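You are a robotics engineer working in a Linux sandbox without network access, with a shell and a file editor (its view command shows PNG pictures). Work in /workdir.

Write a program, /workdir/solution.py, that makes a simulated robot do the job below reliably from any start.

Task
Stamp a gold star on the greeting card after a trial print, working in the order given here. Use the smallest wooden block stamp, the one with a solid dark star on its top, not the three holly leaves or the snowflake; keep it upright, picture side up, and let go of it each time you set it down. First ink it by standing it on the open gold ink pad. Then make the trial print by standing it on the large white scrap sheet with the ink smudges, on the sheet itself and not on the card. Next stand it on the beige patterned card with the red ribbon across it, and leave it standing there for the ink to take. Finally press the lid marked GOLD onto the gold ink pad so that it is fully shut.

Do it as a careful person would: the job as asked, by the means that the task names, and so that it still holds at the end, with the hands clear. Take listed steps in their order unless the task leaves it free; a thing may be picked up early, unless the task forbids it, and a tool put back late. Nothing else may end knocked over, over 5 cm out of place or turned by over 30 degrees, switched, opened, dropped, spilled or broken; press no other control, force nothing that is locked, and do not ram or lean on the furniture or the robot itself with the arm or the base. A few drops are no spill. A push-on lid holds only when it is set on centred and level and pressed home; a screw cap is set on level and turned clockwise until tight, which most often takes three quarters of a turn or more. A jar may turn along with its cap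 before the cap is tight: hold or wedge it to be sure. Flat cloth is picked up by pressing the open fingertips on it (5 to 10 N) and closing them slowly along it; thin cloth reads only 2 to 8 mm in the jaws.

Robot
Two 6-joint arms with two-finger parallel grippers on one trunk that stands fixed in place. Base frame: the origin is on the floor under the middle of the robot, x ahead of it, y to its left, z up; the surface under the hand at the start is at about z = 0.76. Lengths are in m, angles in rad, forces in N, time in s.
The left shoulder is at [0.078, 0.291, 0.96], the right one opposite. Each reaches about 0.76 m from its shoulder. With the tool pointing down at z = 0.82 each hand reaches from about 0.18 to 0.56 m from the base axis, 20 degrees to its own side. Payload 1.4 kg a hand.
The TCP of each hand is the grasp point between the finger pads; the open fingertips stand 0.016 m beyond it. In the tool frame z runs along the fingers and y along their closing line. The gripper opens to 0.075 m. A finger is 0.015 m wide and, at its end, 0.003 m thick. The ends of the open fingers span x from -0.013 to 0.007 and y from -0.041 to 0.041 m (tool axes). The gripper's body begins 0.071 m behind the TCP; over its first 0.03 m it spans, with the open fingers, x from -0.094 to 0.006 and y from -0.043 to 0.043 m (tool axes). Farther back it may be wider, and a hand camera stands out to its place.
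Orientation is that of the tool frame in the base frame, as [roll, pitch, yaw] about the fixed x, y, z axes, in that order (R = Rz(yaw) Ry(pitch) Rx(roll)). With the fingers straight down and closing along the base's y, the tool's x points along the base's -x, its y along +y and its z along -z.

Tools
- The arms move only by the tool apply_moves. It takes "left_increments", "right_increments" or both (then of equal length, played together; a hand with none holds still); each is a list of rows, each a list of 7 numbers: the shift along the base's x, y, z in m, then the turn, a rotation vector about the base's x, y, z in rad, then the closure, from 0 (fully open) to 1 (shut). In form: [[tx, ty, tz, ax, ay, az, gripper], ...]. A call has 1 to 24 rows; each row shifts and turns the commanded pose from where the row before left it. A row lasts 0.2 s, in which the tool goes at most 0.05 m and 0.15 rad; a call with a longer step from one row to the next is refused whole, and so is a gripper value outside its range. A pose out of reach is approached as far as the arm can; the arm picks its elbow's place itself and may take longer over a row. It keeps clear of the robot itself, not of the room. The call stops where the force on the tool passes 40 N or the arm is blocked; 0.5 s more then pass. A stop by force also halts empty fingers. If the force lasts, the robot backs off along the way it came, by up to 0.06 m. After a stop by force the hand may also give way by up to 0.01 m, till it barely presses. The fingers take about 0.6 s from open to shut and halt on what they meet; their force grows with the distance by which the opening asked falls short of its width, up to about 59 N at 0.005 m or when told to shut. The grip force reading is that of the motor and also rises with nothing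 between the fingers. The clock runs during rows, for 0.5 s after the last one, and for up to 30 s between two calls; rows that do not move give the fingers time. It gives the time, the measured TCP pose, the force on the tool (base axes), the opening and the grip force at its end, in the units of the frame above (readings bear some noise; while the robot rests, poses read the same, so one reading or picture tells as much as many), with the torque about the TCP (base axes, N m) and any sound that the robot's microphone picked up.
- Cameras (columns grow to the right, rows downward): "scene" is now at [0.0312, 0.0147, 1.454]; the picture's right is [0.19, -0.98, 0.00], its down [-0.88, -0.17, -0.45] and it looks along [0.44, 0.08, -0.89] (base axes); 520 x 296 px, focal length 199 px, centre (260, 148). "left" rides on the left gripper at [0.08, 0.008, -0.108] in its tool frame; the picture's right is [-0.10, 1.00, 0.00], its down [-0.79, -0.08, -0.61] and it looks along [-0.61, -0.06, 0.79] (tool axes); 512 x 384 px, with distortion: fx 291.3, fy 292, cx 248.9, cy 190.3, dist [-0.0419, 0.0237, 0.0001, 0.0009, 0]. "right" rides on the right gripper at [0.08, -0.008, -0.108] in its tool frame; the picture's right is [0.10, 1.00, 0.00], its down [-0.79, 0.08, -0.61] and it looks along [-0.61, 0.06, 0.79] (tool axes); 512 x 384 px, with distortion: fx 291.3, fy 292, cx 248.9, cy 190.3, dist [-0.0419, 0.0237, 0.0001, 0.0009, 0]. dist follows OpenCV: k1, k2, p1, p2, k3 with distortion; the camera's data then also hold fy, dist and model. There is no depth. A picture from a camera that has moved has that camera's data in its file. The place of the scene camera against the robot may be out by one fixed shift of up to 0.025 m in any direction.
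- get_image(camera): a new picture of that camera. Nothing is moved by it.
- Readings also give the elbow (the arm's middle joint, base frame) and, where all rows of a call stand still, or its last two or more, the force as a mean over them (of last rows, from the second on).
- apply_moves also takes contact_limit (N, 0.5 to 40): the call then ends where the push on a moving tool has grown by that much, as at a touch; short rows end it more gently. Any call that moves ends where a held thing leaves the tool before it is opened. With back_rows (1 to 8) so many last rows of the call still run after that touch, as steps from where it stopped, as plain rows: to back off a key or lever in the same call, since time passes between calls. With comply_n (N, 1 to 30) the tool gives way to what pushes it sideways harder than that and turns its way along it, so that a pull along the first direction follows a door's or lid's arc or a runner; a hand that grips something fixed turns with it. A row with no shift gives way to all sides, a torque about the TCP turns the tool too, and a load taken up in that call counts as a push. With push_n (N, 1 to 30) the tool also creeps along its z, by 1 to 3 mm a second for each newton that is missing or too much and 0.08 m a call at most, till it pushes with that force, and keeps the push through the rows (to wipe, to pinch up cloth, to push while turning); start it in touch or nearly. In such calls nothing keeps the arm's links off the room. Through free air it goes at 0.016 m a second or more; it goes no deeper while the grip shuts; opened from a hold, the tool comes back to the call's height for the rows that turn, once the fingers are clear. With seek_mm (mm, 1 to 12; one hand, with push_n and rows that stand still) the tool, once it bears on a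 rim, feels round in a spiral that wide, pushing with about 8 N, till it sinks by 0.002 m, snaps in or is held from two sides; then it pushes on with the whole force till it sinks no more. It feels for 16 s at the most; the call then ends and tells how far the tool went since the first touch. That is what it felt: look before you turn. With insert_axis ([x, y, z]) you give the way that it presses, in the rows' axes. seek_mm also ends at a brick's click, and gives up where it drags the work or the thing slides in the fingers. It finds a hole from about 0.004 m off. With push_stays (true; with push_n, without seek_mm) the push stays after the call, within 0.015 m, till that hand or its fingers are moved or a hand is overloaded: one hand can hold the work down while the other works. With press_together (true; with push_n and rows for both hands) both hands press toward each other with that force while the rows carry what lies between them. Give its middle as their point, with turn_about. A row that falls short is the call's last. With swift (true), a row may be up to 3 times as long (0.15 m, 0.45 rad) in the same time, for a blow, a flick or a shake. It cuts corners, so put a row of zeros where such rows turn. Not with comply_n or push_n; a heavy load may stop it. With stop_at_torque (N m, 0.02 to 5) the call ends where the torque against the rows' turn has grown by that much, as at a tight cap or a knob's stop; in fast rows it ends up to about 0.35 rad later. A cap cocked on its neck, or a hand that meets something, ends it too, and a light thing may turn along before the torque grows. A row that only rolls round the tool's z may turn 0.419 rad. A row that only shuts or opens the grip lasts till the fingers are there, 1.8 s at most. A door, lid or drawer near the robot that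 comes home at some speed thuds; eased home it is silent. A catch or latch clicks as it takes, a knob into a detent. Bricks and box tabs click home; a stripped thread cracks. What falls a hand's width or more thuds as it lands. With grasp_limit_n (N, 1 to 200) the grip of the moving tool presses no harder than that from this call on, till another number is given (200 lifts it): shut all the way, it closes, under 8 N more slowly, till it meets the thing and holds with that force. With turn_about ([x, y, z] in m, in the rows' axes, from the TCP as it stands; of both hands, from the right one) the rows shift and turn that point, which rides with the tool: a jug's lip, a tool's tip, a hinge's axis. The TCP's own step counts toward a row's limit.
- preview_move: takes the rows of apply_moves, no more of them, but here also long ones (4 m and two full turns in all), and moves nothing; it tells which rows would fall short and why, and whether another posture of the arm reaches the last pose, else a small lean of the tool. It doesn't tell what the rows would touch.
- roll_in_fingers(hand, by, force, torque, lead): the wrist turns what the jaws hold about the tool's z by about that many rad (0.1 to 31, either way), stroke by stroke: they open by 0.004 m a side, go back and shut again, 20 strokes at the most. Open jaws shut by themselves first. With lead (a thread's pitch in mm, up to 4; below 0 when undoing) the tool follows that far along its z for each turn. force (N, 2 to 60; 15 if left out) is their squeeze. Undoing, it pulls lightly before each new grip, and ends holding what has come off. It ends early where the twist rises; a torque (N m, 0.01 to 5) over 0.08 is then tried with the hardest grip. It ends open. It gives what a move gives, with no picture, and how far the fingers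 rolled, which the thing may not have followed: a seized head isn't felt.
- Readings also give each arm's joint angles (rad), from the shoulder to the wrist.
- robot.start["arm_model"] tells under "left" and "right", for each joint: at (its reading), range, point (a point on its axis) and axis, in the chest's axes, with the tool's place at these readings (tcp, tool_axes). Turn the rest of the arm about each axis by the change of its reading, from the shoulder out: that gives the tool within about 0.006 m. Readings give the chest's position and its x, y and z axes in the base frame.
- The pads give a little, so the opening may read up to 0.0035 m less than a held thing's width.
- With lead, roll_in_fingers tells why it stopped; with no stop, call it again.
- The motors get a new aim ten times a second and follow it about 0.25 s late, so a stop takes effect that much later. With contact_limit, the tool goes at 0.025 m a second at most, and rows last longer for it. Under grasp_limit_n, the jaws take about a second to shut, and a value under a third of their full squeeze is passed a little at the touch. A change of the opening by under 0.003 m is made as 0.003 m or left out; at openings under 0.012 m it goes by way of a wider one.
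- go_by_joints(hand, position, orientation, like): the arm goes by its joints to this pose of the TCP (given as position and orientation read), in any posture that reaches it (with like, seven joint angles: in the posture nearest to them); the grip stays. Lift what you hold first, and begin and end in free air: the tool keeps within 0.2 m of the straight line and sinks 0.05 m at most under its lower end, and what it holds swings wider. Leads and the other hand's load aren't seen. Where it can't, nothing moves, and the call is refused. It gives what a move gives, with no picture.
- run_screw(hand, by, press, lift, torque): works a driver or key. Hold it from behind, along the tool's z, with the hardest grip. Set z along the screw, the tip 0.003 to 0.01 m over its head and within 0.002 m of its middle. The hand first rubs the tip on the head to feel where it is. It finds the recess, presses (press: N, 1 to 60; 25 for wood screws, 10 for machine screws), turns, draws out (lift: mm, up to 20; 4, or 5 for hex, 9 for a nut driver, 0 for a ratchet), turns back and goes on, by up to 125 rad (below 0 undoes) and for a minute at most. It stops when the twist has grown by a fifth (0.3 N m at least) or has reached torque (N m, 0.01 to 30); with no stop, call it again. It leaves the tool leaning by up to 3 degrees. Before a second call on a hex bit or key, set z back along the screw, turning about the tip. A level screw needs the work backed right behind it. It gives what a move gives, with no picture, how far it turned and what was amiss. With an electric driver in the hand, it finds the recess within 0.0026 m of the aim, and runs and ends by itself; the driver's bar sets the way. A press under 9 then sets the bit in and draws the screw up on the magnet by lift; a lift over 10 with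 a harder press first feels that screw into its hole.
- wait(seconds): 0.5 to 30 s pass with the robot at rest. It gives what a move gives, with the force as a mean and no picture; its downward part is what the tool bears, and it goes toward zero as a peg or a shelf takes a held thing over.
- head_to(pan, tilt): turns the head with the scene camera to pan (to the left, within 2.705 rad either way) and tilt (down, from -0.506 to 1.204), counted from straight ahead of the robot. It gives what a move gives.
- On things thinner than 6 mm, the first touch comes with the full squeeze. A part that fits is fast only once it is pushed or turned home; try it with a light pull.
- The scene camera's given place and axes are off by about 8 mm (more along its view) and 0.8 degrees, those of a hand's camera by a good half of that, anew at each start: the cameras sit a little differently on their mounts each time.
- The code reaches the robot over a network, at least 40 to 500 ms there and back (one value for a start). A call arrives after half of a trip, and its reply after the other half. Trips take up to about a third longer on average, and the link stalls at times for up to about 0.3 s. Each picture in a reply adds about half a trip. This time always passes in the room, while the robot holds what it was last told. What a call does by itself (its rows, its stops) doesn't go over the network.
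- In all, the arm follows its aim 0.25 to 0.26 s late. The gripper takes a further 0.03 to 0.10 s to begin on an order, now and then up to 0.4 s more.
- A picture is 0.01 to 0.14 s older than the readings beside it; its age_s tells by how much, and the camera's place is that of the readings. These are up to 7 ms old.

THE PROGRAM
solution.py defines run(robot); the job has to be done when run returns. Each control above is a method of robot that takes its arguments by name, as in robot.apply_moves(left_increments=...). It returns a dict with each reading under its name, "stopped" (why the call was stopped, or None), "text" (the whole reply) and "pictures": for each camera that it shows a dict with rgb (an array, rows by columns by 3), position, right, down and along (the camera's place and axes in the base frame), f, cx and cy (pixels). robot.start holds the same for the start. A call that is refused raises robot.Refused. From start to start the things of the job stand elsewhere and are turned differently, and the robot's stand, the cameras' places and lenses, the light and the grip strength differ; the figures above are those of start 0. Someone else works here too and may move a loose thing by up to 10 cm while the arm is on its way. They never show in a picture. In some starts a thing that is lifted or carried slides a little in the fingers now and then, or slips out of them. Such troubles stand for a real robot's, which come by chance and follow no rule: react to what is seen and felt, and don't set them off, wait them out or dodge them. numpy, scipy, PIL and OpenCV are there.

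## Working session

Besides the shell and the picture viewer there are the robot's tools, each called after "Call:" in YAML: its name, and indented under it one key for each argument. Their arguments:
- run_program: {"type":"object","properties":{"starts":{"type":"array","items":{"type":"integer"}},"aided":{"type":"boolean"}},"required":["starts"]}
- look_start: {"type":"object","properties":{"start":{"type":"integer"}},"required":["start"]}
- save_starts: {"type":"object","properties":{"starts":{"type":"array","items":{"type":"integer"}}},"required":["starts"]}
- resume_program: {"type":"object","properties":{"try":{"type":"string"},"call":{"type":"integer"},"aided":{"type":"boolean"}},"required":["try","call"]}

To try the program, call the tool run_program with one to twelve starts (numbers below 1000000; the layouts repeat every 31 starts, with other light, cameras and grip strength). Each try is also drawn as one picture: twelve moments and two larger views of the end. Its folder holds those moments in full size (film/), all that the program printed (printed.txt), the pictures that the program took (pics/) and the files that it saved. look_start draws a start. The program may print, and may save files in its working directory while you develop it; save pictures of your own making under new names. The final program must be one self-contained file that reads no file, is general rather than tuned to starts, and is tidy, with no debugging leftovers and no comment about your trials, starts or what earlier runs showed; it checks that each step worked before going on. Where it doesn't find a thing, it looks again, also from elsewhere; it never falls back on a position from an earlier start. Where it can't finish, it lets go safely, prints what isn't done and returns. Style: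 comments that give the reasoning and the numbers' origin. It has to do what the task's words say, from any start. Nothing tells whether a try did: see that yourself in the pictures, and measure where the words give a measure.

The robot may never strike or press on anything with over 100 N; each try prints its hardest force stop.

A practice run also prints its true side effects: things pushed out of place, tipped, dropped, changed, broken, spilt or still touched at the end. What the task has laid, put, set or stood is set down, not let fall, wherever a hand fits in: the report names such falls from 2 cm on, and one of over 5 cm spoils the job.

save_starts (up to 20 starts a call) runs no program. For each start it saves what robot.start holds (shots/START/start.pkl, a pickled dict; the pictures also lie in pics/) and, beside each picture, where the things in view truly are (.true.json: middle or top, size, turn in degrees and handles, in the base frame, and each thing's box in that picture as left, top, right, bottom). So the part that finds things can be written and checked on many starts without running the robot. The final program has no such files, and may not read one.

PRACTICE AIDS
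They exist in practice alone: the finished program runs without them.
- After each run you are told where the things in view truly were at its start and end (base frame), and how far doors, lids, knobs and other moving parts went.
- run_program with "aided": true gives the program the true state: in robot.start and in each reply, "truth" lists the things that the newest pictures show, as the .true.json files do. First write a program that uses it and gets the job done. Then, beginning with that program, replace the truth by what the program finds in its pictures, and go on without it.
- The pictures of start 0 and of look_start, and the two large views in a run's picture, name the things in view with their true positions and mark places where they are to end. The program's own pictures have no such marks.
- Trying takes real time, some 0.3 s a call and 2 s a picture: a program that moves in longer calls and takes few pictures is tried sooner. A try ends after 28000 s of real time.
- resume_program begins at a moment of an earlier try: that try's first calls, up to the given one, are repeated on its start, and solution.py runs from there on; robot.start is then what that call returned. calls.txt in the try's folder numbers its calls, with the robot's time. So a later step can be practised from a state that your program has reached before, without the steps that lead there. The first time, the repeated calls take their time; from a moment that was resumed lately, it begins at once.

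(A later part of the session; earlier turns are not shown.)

```bash
cd /workdir && wc -l dev/*.py && cat dev/build.sh
```

```text
   48 dev/dbg.py
   31 dev/kin.py
   15 dev/mont.py
  453 dev/p1_old.py
  516 dev/p1_vision.py
  197 dev/p2_arm.py
  335 dev/p3_job.py
   24 dev/t_col.py
   14 dev/t_hold.py
   16 dev/t_lag.py
   23 dev/t_mount.py
   18 dev/t_pad.py
   43 dev/t_pad2.py
   23 dev/t_pad3.py
   12 dev/t_pad4.py
   24 dev/t_reach.py
   15 dev/t_star.py
   24 dev/t_star2.py
   45 dev/t_things.py
    7 dev/util.py
   66 dev/v0.py
   25 dev/x1.py
 1974 total
#!/bin/bash
# usage: build.sh parts...
cd /workdir; cat dev/p1_vision.py dev/p2_arm.py "$@" > solution.py; python3 -c "import ast;ast.parse(open('solution.py').read())"
```

```bash
cd /workdir && cat dev/p1_vision.py
```

```text
"""Ink the star stamp, make a trial print, stamp the card and shut the gold ink pad.

The arms' readings are off by millimetres and degrees, so all fine work is done relative to
the hand cameras: each thing is a small model of known size that is fitted to a picture, which
gives its place and also how the hand truly stands over the table. Every step starts from a
fresh look and ends with one. Lengths are in m and angles in rad unless a name says otherwise.
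"""
import copy
import itertools
from typing import NamedTuple

import cv2
import numpy as np
from scipy.spatial.transform import Rotation

TABLE_Z = 0.76  # from the task; the cameras measure the hand's height over it anew
UP = np.array([0.0, 0.0, 1.0])
inv = np.linalg.inv


# ---------------------------------------------------------------- frames

def turn(vector):
    return cv2.Rodrigues(np.array(vector, float))[0]


def turn_of(matrix):
    return Rotation.from_matrix(matrix).as_rotvec()


def frame(matrix=np.eye(3), place=(0, 0, 0)):
    pose = np.eye(4)
    pose[:3, :3], pose[:3, 3] = matrix, place
    return pose


def shift(x, y, z):
    return frame(place=(x, y, z))


def upright(place, yaw):
    return frame(turn(UP * yaw), place)


def apply(pose, points):
    return np.asarray(points) @ pose[:3, :3].T + pose[:3, 3]


def wrap(angle, period=2 * np.pi):
    return (angle + period / 2) % period - period / 2


def yaw_of(pose):
    return np.arctan2(pose[1, 0] - pose[0, 1], pose[0, 0] + pose[1, 1])


def apart(a, b):
    """Level distance between two poses."""
    return np.linalg.norm(a[:2, 3] - b[:2, 3])


def grid(half_x, half_y, cell, z=0.0):
    """Points of a level patch, as rows (y) by columns (x) by 3."""
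    x, y = np.meshgrid(*(np.arange(-round(h / cell), round(h / cell) + 1) * cell
                         for h in (half_x, half_y)))
    return np.stack([x, y, np.full_like(x, z)], -1)


# ---------------------------------------------------------------- pictures

RED, GREEN, BLUE = np.eye(3, dtype=np.float32)

# One open finger in the tool frame (x, y, z). The tip is as the task gives it, the rest is
# read off the hand pictures. First its outline near the tip, then the corners of its root.
FINGER_OUTLINE = np.array([[0.007, 0.0445, -0.0115], [0.007, 0.0403, 0.0157],
                           [0.007, 0.0375, 0.0157], [-0.004, 0.0375, 0.0157],
                           [-0.013, 0.0375, 0.0045]])
FINGER_ROOT = np.array([[0.007, 0.061, -0.036], [0.007, 0.064, -0.066], [-0.047, 0.0375, -0.04]])
MIRROR = np.array([1, -1, 1])
FULL_OPENING = 0.075


class View:
    """A hand camera's picture with a mask of the pixels that the gripper leaves free."""

    def __init__(self, picture):
        self.rgb = cv2.GaussianBlur(picture["rgb"].astype(np.float32), (0, 0), 0.6)
        self.focal = np.array([picture["f"], picture["fy"]])
        self.centre = np.array([picture["cx"], picture["cy"]])
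        self.dist = picture["dist"]
        self.free = np.zeros(self.rgb.shape[:2], np.float32)
        self.free[2:280, 2:-2] = 1  # the gripper's body fills the rows below

    def pixels(self, points):
        """Project points given in the camera's frame; the lens model is good to 55 degrees."""
        ray = np.clip(points[..., :2] / np.maximum(points[..., 2:], 1e-3), -1.5, 1.5)
        r2 = (ray ** 2).sum(-1, keepdims=True)
        k1, k2, p1, p2 = self.dist[:4]
        tangential = 2 * ray[..., :1] * ray[..., 1:] * [p1, p2] + (r2 + 2 * ray ** 2) * [p2, p1]
        return self.centre + self.focal * (ray * (1 + k1 * r2 + k2 * r2 ** 2) + tangential)

    def read(self, pixels):
        """Colours at these pixels, and whether each is in plain view."""
        pixels = pixels.astype(np.float32)
        return (cv2.remap(self.rgb, pixels, None, cv2.INTER_CUBIC),
                cv2.remap(self.free, pixels, None, cv2.INTER_NEAREST) > 0)

    def patch(self, pose, points):
        return self.read(self.pixels(apply(pose, points)))

    def without(self, pose, corners):
        """This view less what a convex body in this pose hides."""
        view = copy.copy(self)
        view.free = self.free.copy()
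        hull = cv2.convexHull(np.round(self.pixels(apply(pose, corners))).astype(np.int32))
        cv2.fillConvexPoly(view.free, hull, 0)
        cv2.polylines(view.free, [hull], True, 0, 4)
        return view

    def without_fingers(self, mount, opening):
        finger = np.vstack([FINGER_OUTLINE, FINGER_ROOT]) - [0, (FULL_OPENING - opening) / 2, 0]
        return self.without(inv(mount), finger).without(inv(mount), finger * MIRROR)


# ---------------------------------------------------------------- fitting a model to a picture

def improve(pose, misfit, prior, scale, steps):
    """Gauss-Newton steps on a pose; misfits well over `scale` count less (Cauchy weights)."""
    sizes = np.array([1e-4] * 3 + [3e-3] * 3)
    nudges = [frame(turn(d[3:]), d[:3]) for d in np.diag(sizes)]
    for _ in range(steps):
        weight = 1 / np.sqrt(1 + (misfit(pose) / scale) ** 2)
        here, *nudged = (np.r_[misfit(p) * weight, prior(p)]
                         for p in [pose] + [pose @ nudge for nudge in nudges])
        slopes = (np.array(nudged) - here).T / sizes
        # The damping keeps a direction that the picture leaves open from running away.
        damping = np.diag([1 / 0.02] * 3 + [1 / 0.3] * 3) ** 2
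        step = -np.linalg.solve(slopes.T @ slopes + damping, slopes.T @ here)
        pose = pose @ frame(turn(step[3:]), step[:3])
    return pose


def edge(start, end, colour, spacing=0.0025, margin=0.003):
    """Rows of (point, direction, colour) along a straight edge. The picture is higher in
    `colour` on the edge's left, as seen from the camera."""
    start, end = np.array(start, float), np.array(end, float)
    length = np.linalg.norm(end - start)
    along = np.linspace(margin, length - margin, max(2, int(length / spacing)))[:, None]
    direction = (end - start) / length
    return np.hstack([start + along * direction, np.tile(np.r_[direction, colour], (len(along), 1))])


def sides(half_x, half_y, z, x=0.0):
    """A level rectangle's sides as (start, end), anticlockwise from above."""
    corners = np.array([[x + half_x, -half_y, z], [x + half_x, half_y, z],
                        [x - half_x, half_y, z], [x - half_x, -half_y, z]])
    return [corners[[i, (i + 1) % 4]] for i in range(4)]


def slant(side, eye):
    """Tangent of the angle under which the eye sees the wall under a side; below 0, hidden."""
    outward = np.cross(side[1] - side[0], UP)
    sight = eye - side[0]
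    return sight @ outward / np.linalg.norm(outward) / sight[2]


def fit_edges(view, pose, edges, prior, reaches):
    """Move a model (pose in the camera's frame) onto the picture's edges, searching `reaches`
    pixels to either side in turn. Gives the pose, the share of the edges in view that were
    met within a pixel, and the share that is in view."""
    for reach in reaches:
        rows = edges(inv(pose)[:3, 3])
        points, colours = rows[:, :3], rows[:, 6:]
        at = view.pixels(apply(pose, points))
        along = view.pixels(apply(pose, points + 1e-4 * rows[:, 3:6])) - at
        along /= np.linalg.norm(along, axis=1, keepdims=True) + 1e-12
        left = np.c_[along[:, 1], -along[:, 0]]
        offsets = np.arange(-reach - 1, reach + 1.1, 0.5)
        line = at[:, None] + offsets[:, None] * left[:, None]
        rgb, free = zip(*(view.read(line + k * along[:, None]) for k in (-1.3, 0, 1.3)))
        profile = np.einsum("nkc,nc->nk", np.mean(rgb, 0), colours)
        free = np.all(free, 0)
        rise = (profile[:, 2:] - profile[:, :-2]) * (free[:, 2:] & free[:, :-2])
        seen = free[:, np.abs(offsets) <= 2].all(1)
        best = np.argmax(rise[:, 1:-1], 1) + 1
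        before, peak, after = (rise[np.arange(len(best)), best + k] for k in (-1, 0, 1))
        fraction = 0.5 * (before - after) / np.minimum(before - 2 * peak + after, -1e-6)
        target = at + left * (offsets[best + 1] + 0.5 * np.clip(fraction, -1, 1))[:, None]
        # A rise of 4 grey levels a pixel stands clear of the cameras' grain.
        found = seen & (peak > 4) & (peak >= np.maximum(before, after))

        def misfit(p):
            return ((view.pixels(apply(p, points)) - target) * left).sum(1) * found

        pose = improve(pose, misfit, prior, max(0.5, reach / 4), 3)
    met = found & (np.abs(misfit(pose)) < 1)
    return pose, met.sum() / max(seen.sum(), 1), seen.mean()


def standardised(values):
    return (values - values.mean()) / (values.std() + 1e-6)


def likeness(a, b):
    return float(np.mean(standardised(a) * standardised(b))) if len(a) > 20 else 0.0


def within(points, half_x, half_y, x=0.0, y=0.0):
    return (np.abs(points[..., 0] - x) < half_x) & (np.abs(points[..., 1] - y) < half_y)


def tint(rgb, white):
    """Saturation and hue of a colour against a white in the same light. The hue is 0 for red,
    about 0.4 for brown and 0.7 for gold; glare pales a colour but leaves its hue."""
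    red, green, blue = np.median(rgb, 0) / np.maximum(np.median(white, 0), 1)
    return (red - blue) / max(red, 1e-3), (green - blue) / max(red - blue, 1e-3)


# ---------------------------------------------------------------- the things

class Thing:
    """A box-like thing. Its frame has the origin in the middle of its foot, z up. Sizes are the
    things' own; the artwork on them was measured in pictures rectified to their tops."""
    cell = 0.002       # grain of the coarse search
    rim = 0.008        # width of the surroundings that belong to its look
    period = np.pi     # turn after which the drawing repeats
    colour = BLUE      # blue parts white from gold, wood and the table best

    def __init__(self):
        self.pose = None  # where it was last seen, in the base frame

    def share_in(self, view, pose):
        return view.patch(pose, grid(*self.half, 0.004, self.height))[1].mean()

    def corners(self):
        return np.array([[x * self.half[0], y * self.half[1], z * self.height]
                         for x in (-1, 1) for y in (-1, 1) for z in (0, 1)])

    def covers(self, place, margin=0.0):
        if self.pose is None:
            return np.zeros(np.shape(place)[:-1], bool)
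        return within(apply(inv(self.pose), place), self.half[0] + margin, self.half[1] + margin)

    def guesses(self, view, camera, foot):
        """Likely poses, best first: the picture is laid flat onto the plane of the thing's top
        and its drawing is correlated with that in steps of 9 degrees."""
        ahead = camera[:3, 2] * [1, 1, 0]
        over = camera[2, 3] - foot - self.height
        middle = camera[:3, 3] - over * UP + 0.7 * over * ahead / np.linalg.norm(ahead)
        span = 1.1 * over + self.half[0]
        plane = grid(span, span, self.cell) + middle
        rgb, free = view.patch(inv(camera), plane)
        free = free.astype(np.float32)
        image = (rgb @ self.colour - 100) * free
        reach = np.hypot(*self.half) + self.rim
        window = grid(reach, reach, self.cell)
        best, best_yaw = np.full(free.shape, -1.0), np.zeros(free.shape)

        def summed(values, kernel):
            return cv2.filter2D(values, -1, kernel.astype(np.float32), borderType=cv2.BORDER_CONSTANT)

        for yaw in np.arange(0, self.period - 0.01, np.radians(9)):
            points = window @ turn(UP * yaw)
            mask = within(points, self.half[0] + self.rim, self.half[1] + self.rim)
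            drawn = cv2.GaussianBlur(self.drawing(points), (0, 0), 1.0) * mask
            count = summed(free, mask) + 1e-3
            image_sum, drawn_sum = summed(image, mask), summed(free, drawn)
            spread = (np.maximum(summed(image ** 2, mask) - image_sum ** 2 / count, 9 * count)
                      * np.maximum(summed(free, drawn ** 2) - drawn_sum ** 2 / count, 1e-3 * count))
            score = (summed(image, drawn) - image_sum * drawn_sum / count) / np.sqrt(spread)
            score[count < 0.6 * mask.sum()] = -1
            best_yaw[score > best] = yaw
            best = np.maximum(best, score)
        for _ in range(4):
            row, column = np.unravel_index(np.argmax(best), best.shape)
            if best[row, column] < 0.45:
                return
            yield upright([*plane[row, column, :2], foot], best_yaw[row, column])
            cv2.circle(best, (int(column), int(row)), int(min(self.half) / self.cell), -1, -1)

    def fit(self, view, pose, prior, least_seen):
        """The pose that the picture gives near this one, or None if it isn't this thing. A narrow
        search comes first, since a wide one may catch on a neighbour's edge."""
        for reaches in ((5, 3, 2, 2), (14, 9, 6, 4, 2.5, 2)):
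            fitted, met, seen = fit_edges(view, pose, self.edges, prior, reaches)
            self.quality = (met, seen)
            if met > 0.78 and seen > least_seen:
                points = grid(*self.half, 0.001, self.height)
                rgb, free = view.patch(fitted, points)
                if self.shows(points[free], rgb[free]):
                    return fitted
        return None


class Lid(Thing):
    name = "the GOLD lid"
    half, height = (0.048, 0.034), 0.012
    period = 2 * np.pi
    # Taken across its 68 mm (the 96 don't fit), with the fingertips down on the table.
    grip_period, grip_height, grip_opening = np.pi, 0.002, FULL_OPENING
    grip_places = (0.0, 0.02, -0.02)
    band = (0.011, 0.028, -0.031)  # half sizes and middle of the label's gold band
    dot = 0.006                    # radius of the white dot in that band

    def from_dot(self, points):
        return np.hypot(points[..., 0] - self.band[2], points[..., 1])

    def drawing(self, points):
        gold = within(points, *self.band) & (self.from_dot(points) > self.dot)
        lettering = within(points, 0.026, 0.006, 0.011, 0.0055)
        return np.select([gold, lettering, within(points, *self.half)], [0.1, 0.6, 1.0], 0.3)

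    def edges(self, eye):
        rows = [edge(*side, -BLUE) for side in sides(*self.band[:2], self.height, self.band[2])]
        # Where a grey wall shows beside the top, neither of its two edges is dependable.
        rows += [edge(*side, BLUE) for side in sides(*self.half, self.height) if slant(side, eye) < 0.03]
        for angle in np.linspace(0, 2 * np.pi, 12, endpoint=False):
            c, s = np.cos(angle), np.sin(angle)
            rows.append([[self.band[2] + self.dot * c, self.dot * s, self.height, -s, c, 0, *BLUE]])
        return np.vstack(rows)

    def shows(self, points, rgb):
        """The RED and BROWN lids bear the same label: the band's hue tells them apart."""
        gold = within(points, 0.009, 0.026, self.band[2]) & (self.from_dot(points) > 0.008)
        white = self.from_dot(points) < 0.004
        if gold.sum() < 100 or white.sum() < 10:
            return False
        saturation, hue = tint(rgb[gold], rgb[white])
        self.quality += (saturation, hue)
        return saturation > 0.06 and 0.54 < hue < 0.95


class Pad(Thing):
    name = "the gold ink pad"
    half, height = (0.048, 0.034), 0.0155
    ledge, lip = 0.007, 0.012   # heights of the base, where the lid seats, and of the lip inside it
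    sponge = (0.040, 0.026)
    colour = 0.8 * RED - 1.2 * BLUE  # high on gold, low on the white base in light or shade
    rim = 0.002

    def drawing(self, points):
        return within(points, *self.sponge).astype(float)

    def edges(self, eye):
        """Outlines of the sponge and the white base: a wall's foot if it is seen, else its top.
        All corners are rounded by about a millimetre, which moves the outlines in."""
        rows = []
        for inner, outer in zip(sides(*self.sponge, self.height - 0.001), sides(*self.half, self.ledge - 0.001)):
            if slant(inner, eye) > 0:
                inner[:, 2] = self.lip + 0.0003
            if slant(outer, eye) > 0:
                outer[:, 2] = 0.0017
            rows.append(edge(*inner, self.colour))
            # Seen flatter than this, the sponge hides all but a hair of the white behind it.
            if slant(inner, eye) > -0.65:
                rows.append(edge(*outer, -self.colour, 0.004, 0.005))
        return np.vstack(rows)

    def shows(self, points, rgb):
        """An even gold sponge, unlike the blue and green pads, inside a paler rim."""
        ink = within(points, 0.037, 0.023)
        rim = ~within(points, 0.042, 0.028)
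        if ink.sum() < 60 or rim.sum() < 100:
            return False
        redness = np.log((rgb @ RED + 5) / (rgb @ BLUE + 5).clip(1))
        saturation, hue = tint(rgb[ink], rgb[rim][redness[rim] <= np.median(redness[rim])])
        score = likeness(redness[ink | rim], ink[ink | rim].astype(float))
        self.quality += (saturation, hue, score)
        return saturation > 0.2 and 0.4 < hue < 0.95 and score > 0.7


class Card(Thing):
    name = "the card"
    half, height = (0.059, 0.061), 0.001
    colour = RED - GREEN  # only its ribbon is red
    ribbon = 0.0095       # half width; it runs along x through the middle

    def drawing(self, points):
        return within(points, self.half[0], self.ribbon).astype(float)

    def edges(self, eye):
        return np.vstack([edge(*side, -BLUE, 0.004) for side in sides(*self.half, self.height)])

    def shows(self, points, rgb):
        score = likeness(rgb @ self.colour, self.drawing(points))
        self.quality += (score,)
        return score > 0.6


class Stamp(Thing):
    name = "the star stamp"
    half, height = (0.016, 0.016), 0.024
    cell, rim = 0.001, -0.003  # only the picture on it looks the same on any ground
    period = 2 * np.pi / 5
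    colour = RED
    # Taken by the upper half, clear of the ink; 8 mm of room a side keeps off its neighbours.
    grip_period, grip_height, grip_opening = np.pi / 2, 0.009, 0.048
    grip_places = (0.0,)
    star_y = -0.0009           # the star's middle lies this far off the block's

    def drawing(self, points):
        """A solid star with an outline round it, on pale paper."""
        x, y = points[..., 0], points[..., 1] - self.star_y
        angle = np.abs(wrap(np.arctan2(x, y), 2 * np.pi / 5))
        # The radius of the points of the star on whose edge this place lies.
        size = np.hypot(x, y) * (np.cos(angle) + 2.6 * np.sin(angle))
        return 1.0 - ((size < 0.00785) | ((size > 0.01075) & (size < 0.0129)))

    def edges(self, eye):
        return np.vstack([edge(*side, RED, 0.002, 0.002) for side in sides(*self.half, self.height)])

    def squareness(self, view, pose):
        """How plainly the block's square outline shows in this pose, on any ground."""
        rows = self.edges(None)
        outward = np.cross(rows[:, 3:6], UP)
        rgb, free = view.patch(pose, rows[:, None, :3] + outward[:, None] * [[-0.0035], [-0.001], [0.0012]])
        steps = np.diff(np.log(np.maximum(rgb, 1) + 10), axis=1)
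        return np.mean(np.minimum(np.linalg.norm(steps, axis=2), 0.35).sum(1)[free.all(1)])

    def match(self, view, pose, prior, blur):
        """Fit the drawn star to the picture, both blurred by `blur`; gives the pose and how alike they are."""
        points = grid(*self.half, 0.0002, self.height)
        ends = np.float32([[0, 0], [0, 1], [1, 1], [1, 0]]) * (len(points) - 1)
        corners = points[ends[:, 1].astype(int), ends[:, 0].astype(int)]
        outline = view.pixels(apply(pose, corners))
        low = np.clip(outline.min(0), 0, None).astype(int)
        window = np.s_[low[1]:int(outline[:, 1].max()), low[0]:int(outline[:, 0].max())]
        size = view.free[window].shape[::-1]
        if min(size) < 10 or outline.max(0).min() < 0:
            return pose, 0.0
        pixel = np.linalg.norm(pose[:3, 3]) / view.focal[0]

        def pictured(art, p):
            warp = cv2.getPerspectiveTransform(ends, np.float32(view.pixels(apply(p, corners)) - low))
            return cv2.warpPerspective(np.float32(art), warp, size, borderMode=cv2.BORDER_REPLICATE)

        disc = pictured(np.hypot(points[..., 0], points[..., 1] - self.star_y) < 0.012, pose) > 0.5
        mask = np.float32(disc) * view.free[window]
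        if mask.sum() < 0.7 * cv2.contourArea(np.float32(outline)) * np.pi * (0.012 / 0.032) ** 2:
            return pose, 0.0

        def blurred(image, sigma):
            total, weight = (cv2.GaussianBlur(i, (0, 0), sigma)[mask > 0] for i in (image * mask, mask))
            return total / weight

        def detail(image, sigma):
            return standardised(blurred(image, sigma) - blurred(image, 0.005 / pixel))  # less the shadows

        art = cv2.GaussianBlur(self.drawing(points), (0, 0), 0.45 * pixel / 0.0002)
        seen = detail(view.rgb[window] @ self.colour, blur / pixel)

        def misfit(p, lens):
            return detail(pictured(art, p), np.hypot(blur / pixel, lens)) - seen

        # The cameras differ in sharpness, and a wrong blur would pass for a wrong distance.
        lens = min(np.arange(0.4, 1.3, 0.1), key=lambda lens: np.mean(misfit(pose, lens) ** 2))
        pose = improve(pose, lambda p: misfit(p, lens) * 0.6, prior, 1.0, 4)
        return pose, 1 - np.mean(misfit(pose, lens) ** 2) / 2

    def fit(self, view, pose, prior, least_seen):
        """The star is too fine for edges, so its picture is matched as a whole, coarse to fine."""
        for blur in (0.002, 0.001, 0.0003):
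            pose, score = self.match(view, pose, prior, blur)
        self.quality = (score,)
        if score < 0.75:
            return None
        # The star fits five ways; the block's outline tells which is meant.
        star = shift(0, self.star_y, 0)
        ways = [pose @ star @ upright((0, 0, 0), k * self.period) @ inv(star) for k in range(5)]
        self.ways = self.ways2 = [float(self.squareness(view, way)) for way in ways]
        pose = max(ways, key=lambda way: self.squareness(view, way) - 0.01 * np.linalg.norm(prior(way)))
        pose, score = self.match(view, pose, prior, 0.0003)
        self.quality = (score,)
        self.quality += (self.squareness(view, pose),)
        return pose if score > 0.85 and self.squareness(view, pose) > 0.2 else None


class Blank(Thing):
    """A place on the scrap sheet with room for the stamp. It is told by colour, not by a shape."""
    name = "a free place on the scrap sheet"
    half, height = (0.03, 0.03), 0.0
    cell = 0.002

    def survey(self, view, camera, middle, others):
        """For the table round `middle`: its points, the room from each to anything that is seen
        not to be paper, and the share of its surroundings that is seen to be paper."""
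        points = grid(0.22, 0.22, self.cell) + [*middle[:2], TABLE_Z]
        rgb, free = view.patch(inv(camera), points)
        taken = np.any([thing.covers(points, 0.003) for thing in others], 0)
        # Blue over red is about 1.1 on the sheet, smudges too, and under 0.8 on table and card.
        paper = free & ~taken & (rgb @ BLUE > np.maximum(0.87 * (rgb @ RED), 50))
        room = cv2.distanceTransform((paper | ~free & ~taken).astype(np.uint8), cv2.DIST_L2, 5)
        size = 2 * round(self.half[0] / self.cell) + 1
        return points, room * self.cell, cv2.blur(paper.astype(np.float32), (size, size))


def find_mount(views, nominal):
    """The camera's true place on the gripper (it is some mm and half a degree off the given
    one), from the outlines of the open fingertips. The fingers are dark in every picture, so
    the brightest of several pictures shows them against a light ground. None if they don't show."""
    view = views[0]
    view.rgb = np.max([v.rgb for v in views], 0)
    darker = -np.ones(3) / 3
    outlines = (FINGER_OUTLINE, (FINGER_OUTLINE * MIRROR)[::-1])
    rows = np.vstack([edge(a, b, darker, 0.0007, 0.0007)
                      for outline in outlines for a, b in zip(outline, outline[1:])])

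    def prior(pose):
        off = inv(nominal) @ inv(pose)
        return np.r_[off[:3, 3] / 0.005, turn_of(off[:3, :3]) / 0.003]

    fits = [fit_edges(view, shift(x, y, 0) @ inv(nominal), lambda eye: rows, prior, (14, 8, 4, 2, 2))
            for x in (-0.004, 0, 0.004) for y in (-0.004, 0, 0.004)]
    pose, met, _ = max(fits, key=lambda fit: fit[1])
    find_mount.met = met
    return inv(pose) if met > 0.7 else None
```

```bash
cd /workdir && cat dev/p2_arm.py
```

```text
# ---------------------------------------------------------------- the arms

TIPS = np.array([0.002, 0.0, 0.016])  # middle between the fingertips' ends, in the tool frame


def stance(tips, heading, lean):
    """The tool's pose with its fingertips at this place. The camera looks along `heading`, and
    `lean` tips the fingers from straight down toward it, which adds to the reach."""
    return frame(turn(UP * heading) @ turn([0, -lean, 0]) @ np.diag([-1, 1, -1]), tips) @ shift(*-TIPS)


def heading_of(pose):
    return np.arctan2(-pose[0, 1], pose[1, 1])


def tilt_of(pose):
    return np.arccos(np.clip(pose[2, 2], -1, 1))


def raised(pose, by):
    return shift(0, 0, by) @ pose


class Trouble(Exception):
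    """A step didn't go as it should; it is begun anew from a fresh look."""


class Arm:
    """Kinematics from the robot's own arm model, to tell beforehand what is in easy reach."""

    def __init__(self, model, chest):
        self.joints = [i for i, (low, high) in enumerate(model["range"]) if high > low]
        self.at, self.range, self.points, self.axes = (
            np.array(model[key])[self.joints] for key in ("at", "range", "point", "axis"))
        self.points += chest
        self.tool = frame(Rotation.from_matrix(np.transpose(model["tool_axes"])).as_matrix(),
                          np.add(model["tcp"], chest))
        self.range[2, 0] = 0.24  # the elbow is straight here, and is not to bend the other way

    def forward(self, angles):
        """The tool's pose and its Jacobian."""
        pose, points, axes = np.eye(4), [], []
        for point, axis, angle in zip(self.points, self.axes, angles - self.at):
            points.append(apply(pose, point))
            axes.append(pose[:3, :3] @ axis)
            pose = pose @ frame(turn(axis * angle), point) @ shift(*-point)
        pose = pose @ self.tool
        return pose, np.hstack([np.cross(axes, pose[:3, 3] - points), axes]).T

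    def bearing(self, pose):
        """Direction from the shoulder to a pose."""
        x, y, _ = pose[:3, 3] - self.points[0]
        return np.arctan2(y, x)

    def solve(self, pose):
        """Joint angles for a pose with the fingers about down, or None."""
        bearing = self.bearing(pose)
        angles = np.array([bearing, 0.7, 1.4, 1.1, np.pi / 2, wrap(bearing - heading_of(pose))])
        for _ in range(25):
            here, jacobian = self.forward(angles)
            off = np.r_[pose[:3, 3] - here[:3, 3], turn_of(pose[:3, :3] @ here[:3, :3].T)]
            if np.linalg.norm(off) < 2e-4:
                return angles
            step = np.linalg.solve(jacobian.T @ jacobian + 1e-5 * np.eye(6), jacobian.T @ off)
            angles = np.clip(angles + step * min(1, 0.5 / np.abs(step).max()), *self.range.T)
        return None

    def ease(self, pose):
        """1 where all joints are well off their ends, 0 at an end, -1 out of reach. A nearly
        straight elbow moves the tool poorly, so it needs more margin than the others."""
        angles = self.solve(pose)
        if angles is None:
            return -1.0
        margins = np.abs(angles[:, None] - self.range).min(1) / [0.15, 0.15, 0.8, 0.1, 0.15, 0.3]
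        return min(1.0, margins.min())


class Hand:
    """One arm with its gripper and camera. `pose` is the tool's read pose, corrected by the tilt
    and height that the camera last measured over the table."""

    def __init__(self, robot, side):
        self.robot, self.side = robot, side
        self.arm = Arm(robot.start["arm_model"][side], robot.start["chest position"])
        self.closure = 0.0
        self.sag = np.zeros(3)  # a turn in axes that swing with the arm, as the joints' errors do
        self.drop = 0.0
        self.gauged = False
        self.parked = False
        self.load = self.hold = None  # the thing in the fingers and its pose in the tool frame
        self.note(robot.start)
        picture = robot.start["pictures"][side]
        axes = Rotation.from_matrix(np.c_[picture["right"], picture["down"], picture["along"]])
        self.mount = inv(self.read) @ frame(axes.as_matrix(), picture["position"])

    def note(self, reply):
        matrix = Rotation.from_euler("xyz", reply[self.side + "_orientation"]).as_matrix()
        self.read = frame(matrix, reply[self.side + "_position"])
        self.opening = reply[self.side + "_width"]
        self.reply = reply

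    def corrected(self, pose, sign=1):
        sag = turn(UP * self.arm.bearing(pose)) @ self.sag
        return frame(turn(sign * sag) @ pose[:3, :3], pose[:3, 3] - sign * self.drop * UP)

    @property
    def pose(self):
        return self.corrected(self.read)

    @property
    def camera(self):
        return self.pose @ self.mount

    def view(self):
        picture = self.robot.get_image(camera=self.side)["pictures"][self.side]
        return View(picture).without_fingers(self.mount, self.opening)

    def gauge(self, pose):
        """Correct tilt and height by a thing that lies on the table (its pose in the camera's frame)."""
        off = np.cross((self.camera @ pose)[:3, 2], UP)
        self.sag = self.sag + turn(UP * -self.arm.bearing(self.read)) @ off
        self.drop += (self.camera @ pose)[2, 3] - TABLE_Z
        self.gauged = True

    def expecting(self, foot, tilt_doubt=0.015, height_doubt=0.004):
        """A prior for fits: the thing stands upright with its foot at this height. Between two
        looks the gauge goes off by under a degree; the raw readings are off by up to six."""
        if not self.gauged:
            tilt_doubt, height_doubt = max(tilt_doubt, 0.07), 0.015
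        up, over = self.camera[2, :3], self.camera[2, 3] - foot
        return lambda pose: np.r_[(pose[:3, 2] - up) / tilt_doubt, (over + up @ pose[:3, 3]) / height_doubt]

    def play(self, steps, **options):
        """Send steps of (shift, turn), 24 rows to a call."""
        rows = [[*map(float, step), self.closure] for step in steps]
        for first in range(0, len(rows), 24):
            self.note(self.robot.apply_moves(**{self.side + "_increments": rows[first:first + 24]}, **options))
            if self.reply["stopped"]:
                raise Trouble(f"the {self.side} arm was stopped: {self.reply['stopped']}")

    def open(self, opening):
        self.load = None
        self.closure = max(0.0, 1 - opening / FULL_OPENING)
        self.play([np.zeros(6)] * 2)

    def shut(self, force):
        self.closure = 1.0
        self.play([np.zeros(6)] * 3, grasp_limit_n=force)

    def holds(self):
        """Whether the fingers stand at the load's width; the pads give by up to 3.5 mm."""
        return abs(self.opening + 0.001 - 2 * self.load.half[1]) < 0.004

    def press(self, force, rows, **options):
        """Creep straight down until the tool pushes with this force."""
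        self.play([np.zeros(6)] * rows, push_n=force, insert_axis=[0, 0, -1], **options)

    def glide(self, target, pace=0.028, **options):
        """Move straight by the difference between the target and where the tool is, easing in and
        out. The heading goes round the way that the wrist allows: never through 'toward the shoulder'."""
        goal, bearing = self.corrected(target, -1), self.arm.bearing
        swing = np.diff([bearing(p) + wrap(heading_of(p) - bearing(p)) for p in (self.read, goal)])[0]
        rest = turn_of(turn(UP * -swing) @ goal[:3, :3] @ self.read[:3, :3].T)
        way = goal[:3, 3] - self.read[:3, 3]
        # Easing makes the longest row 1.57 times the mean one, which is within 0.05 m and 0.15 rad.
        count = int(max(np.linalg.norm(way) / pace, (abs(swing) + np.linalg.norm(rest)) / 0.09)) + 1
        shares = (1 - np.cos(np.linspace(0, np.pi, count + 1))) / 2
        turns = [turn(UP * swing * share) @ turn(rest * share) for share in shares]
        self.play([np.r_[way * share, turn_of(after @ before.T)]
                   for share, before, after in zip(np.diff(shares), turns, turns[1:])], **options)

    def rise(self, height):
        """Lift straight up till the fingertips are at least this high over the table."""
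        for _ in range(3):
            short = TABLE_Z + height - apply(self.pose, TIPS)[2]
            if short < 0.006:
                return
            self.glide(raised(self.pose, short), 0.012)

    def park(self):
        """Up and back before the shoulder, clear of the table's things and of the other arm."""
        if not self.parked:
            self.rise(0.08 if self.gauged else 0.21)
            self.glide(stance(self.arm.points[0] * [1, 1, 0] + [0.2, 0, TABLE_Z + 0.21], 0, 0))
            self.parked = True

    def over(self, place, height, swing=0.0):
        """A pose in reach from which the camera has this place in the clear part of its picture."""
        bearing = self.arm.bearing(frame(place=place))
        ahead = turn(UP * bearing)[:, 0]
        for back, lean in itertools.product(np.arange(0, 0.3, 0.02), (0.0, 0.2, 0.35)):
            pose = stance([*(place - back * ahead)[:2], TABLE_Z + height], bearing + swing, lean)
            if self.arm.ease(pose) > 0.5:
                return pose
        return None
```

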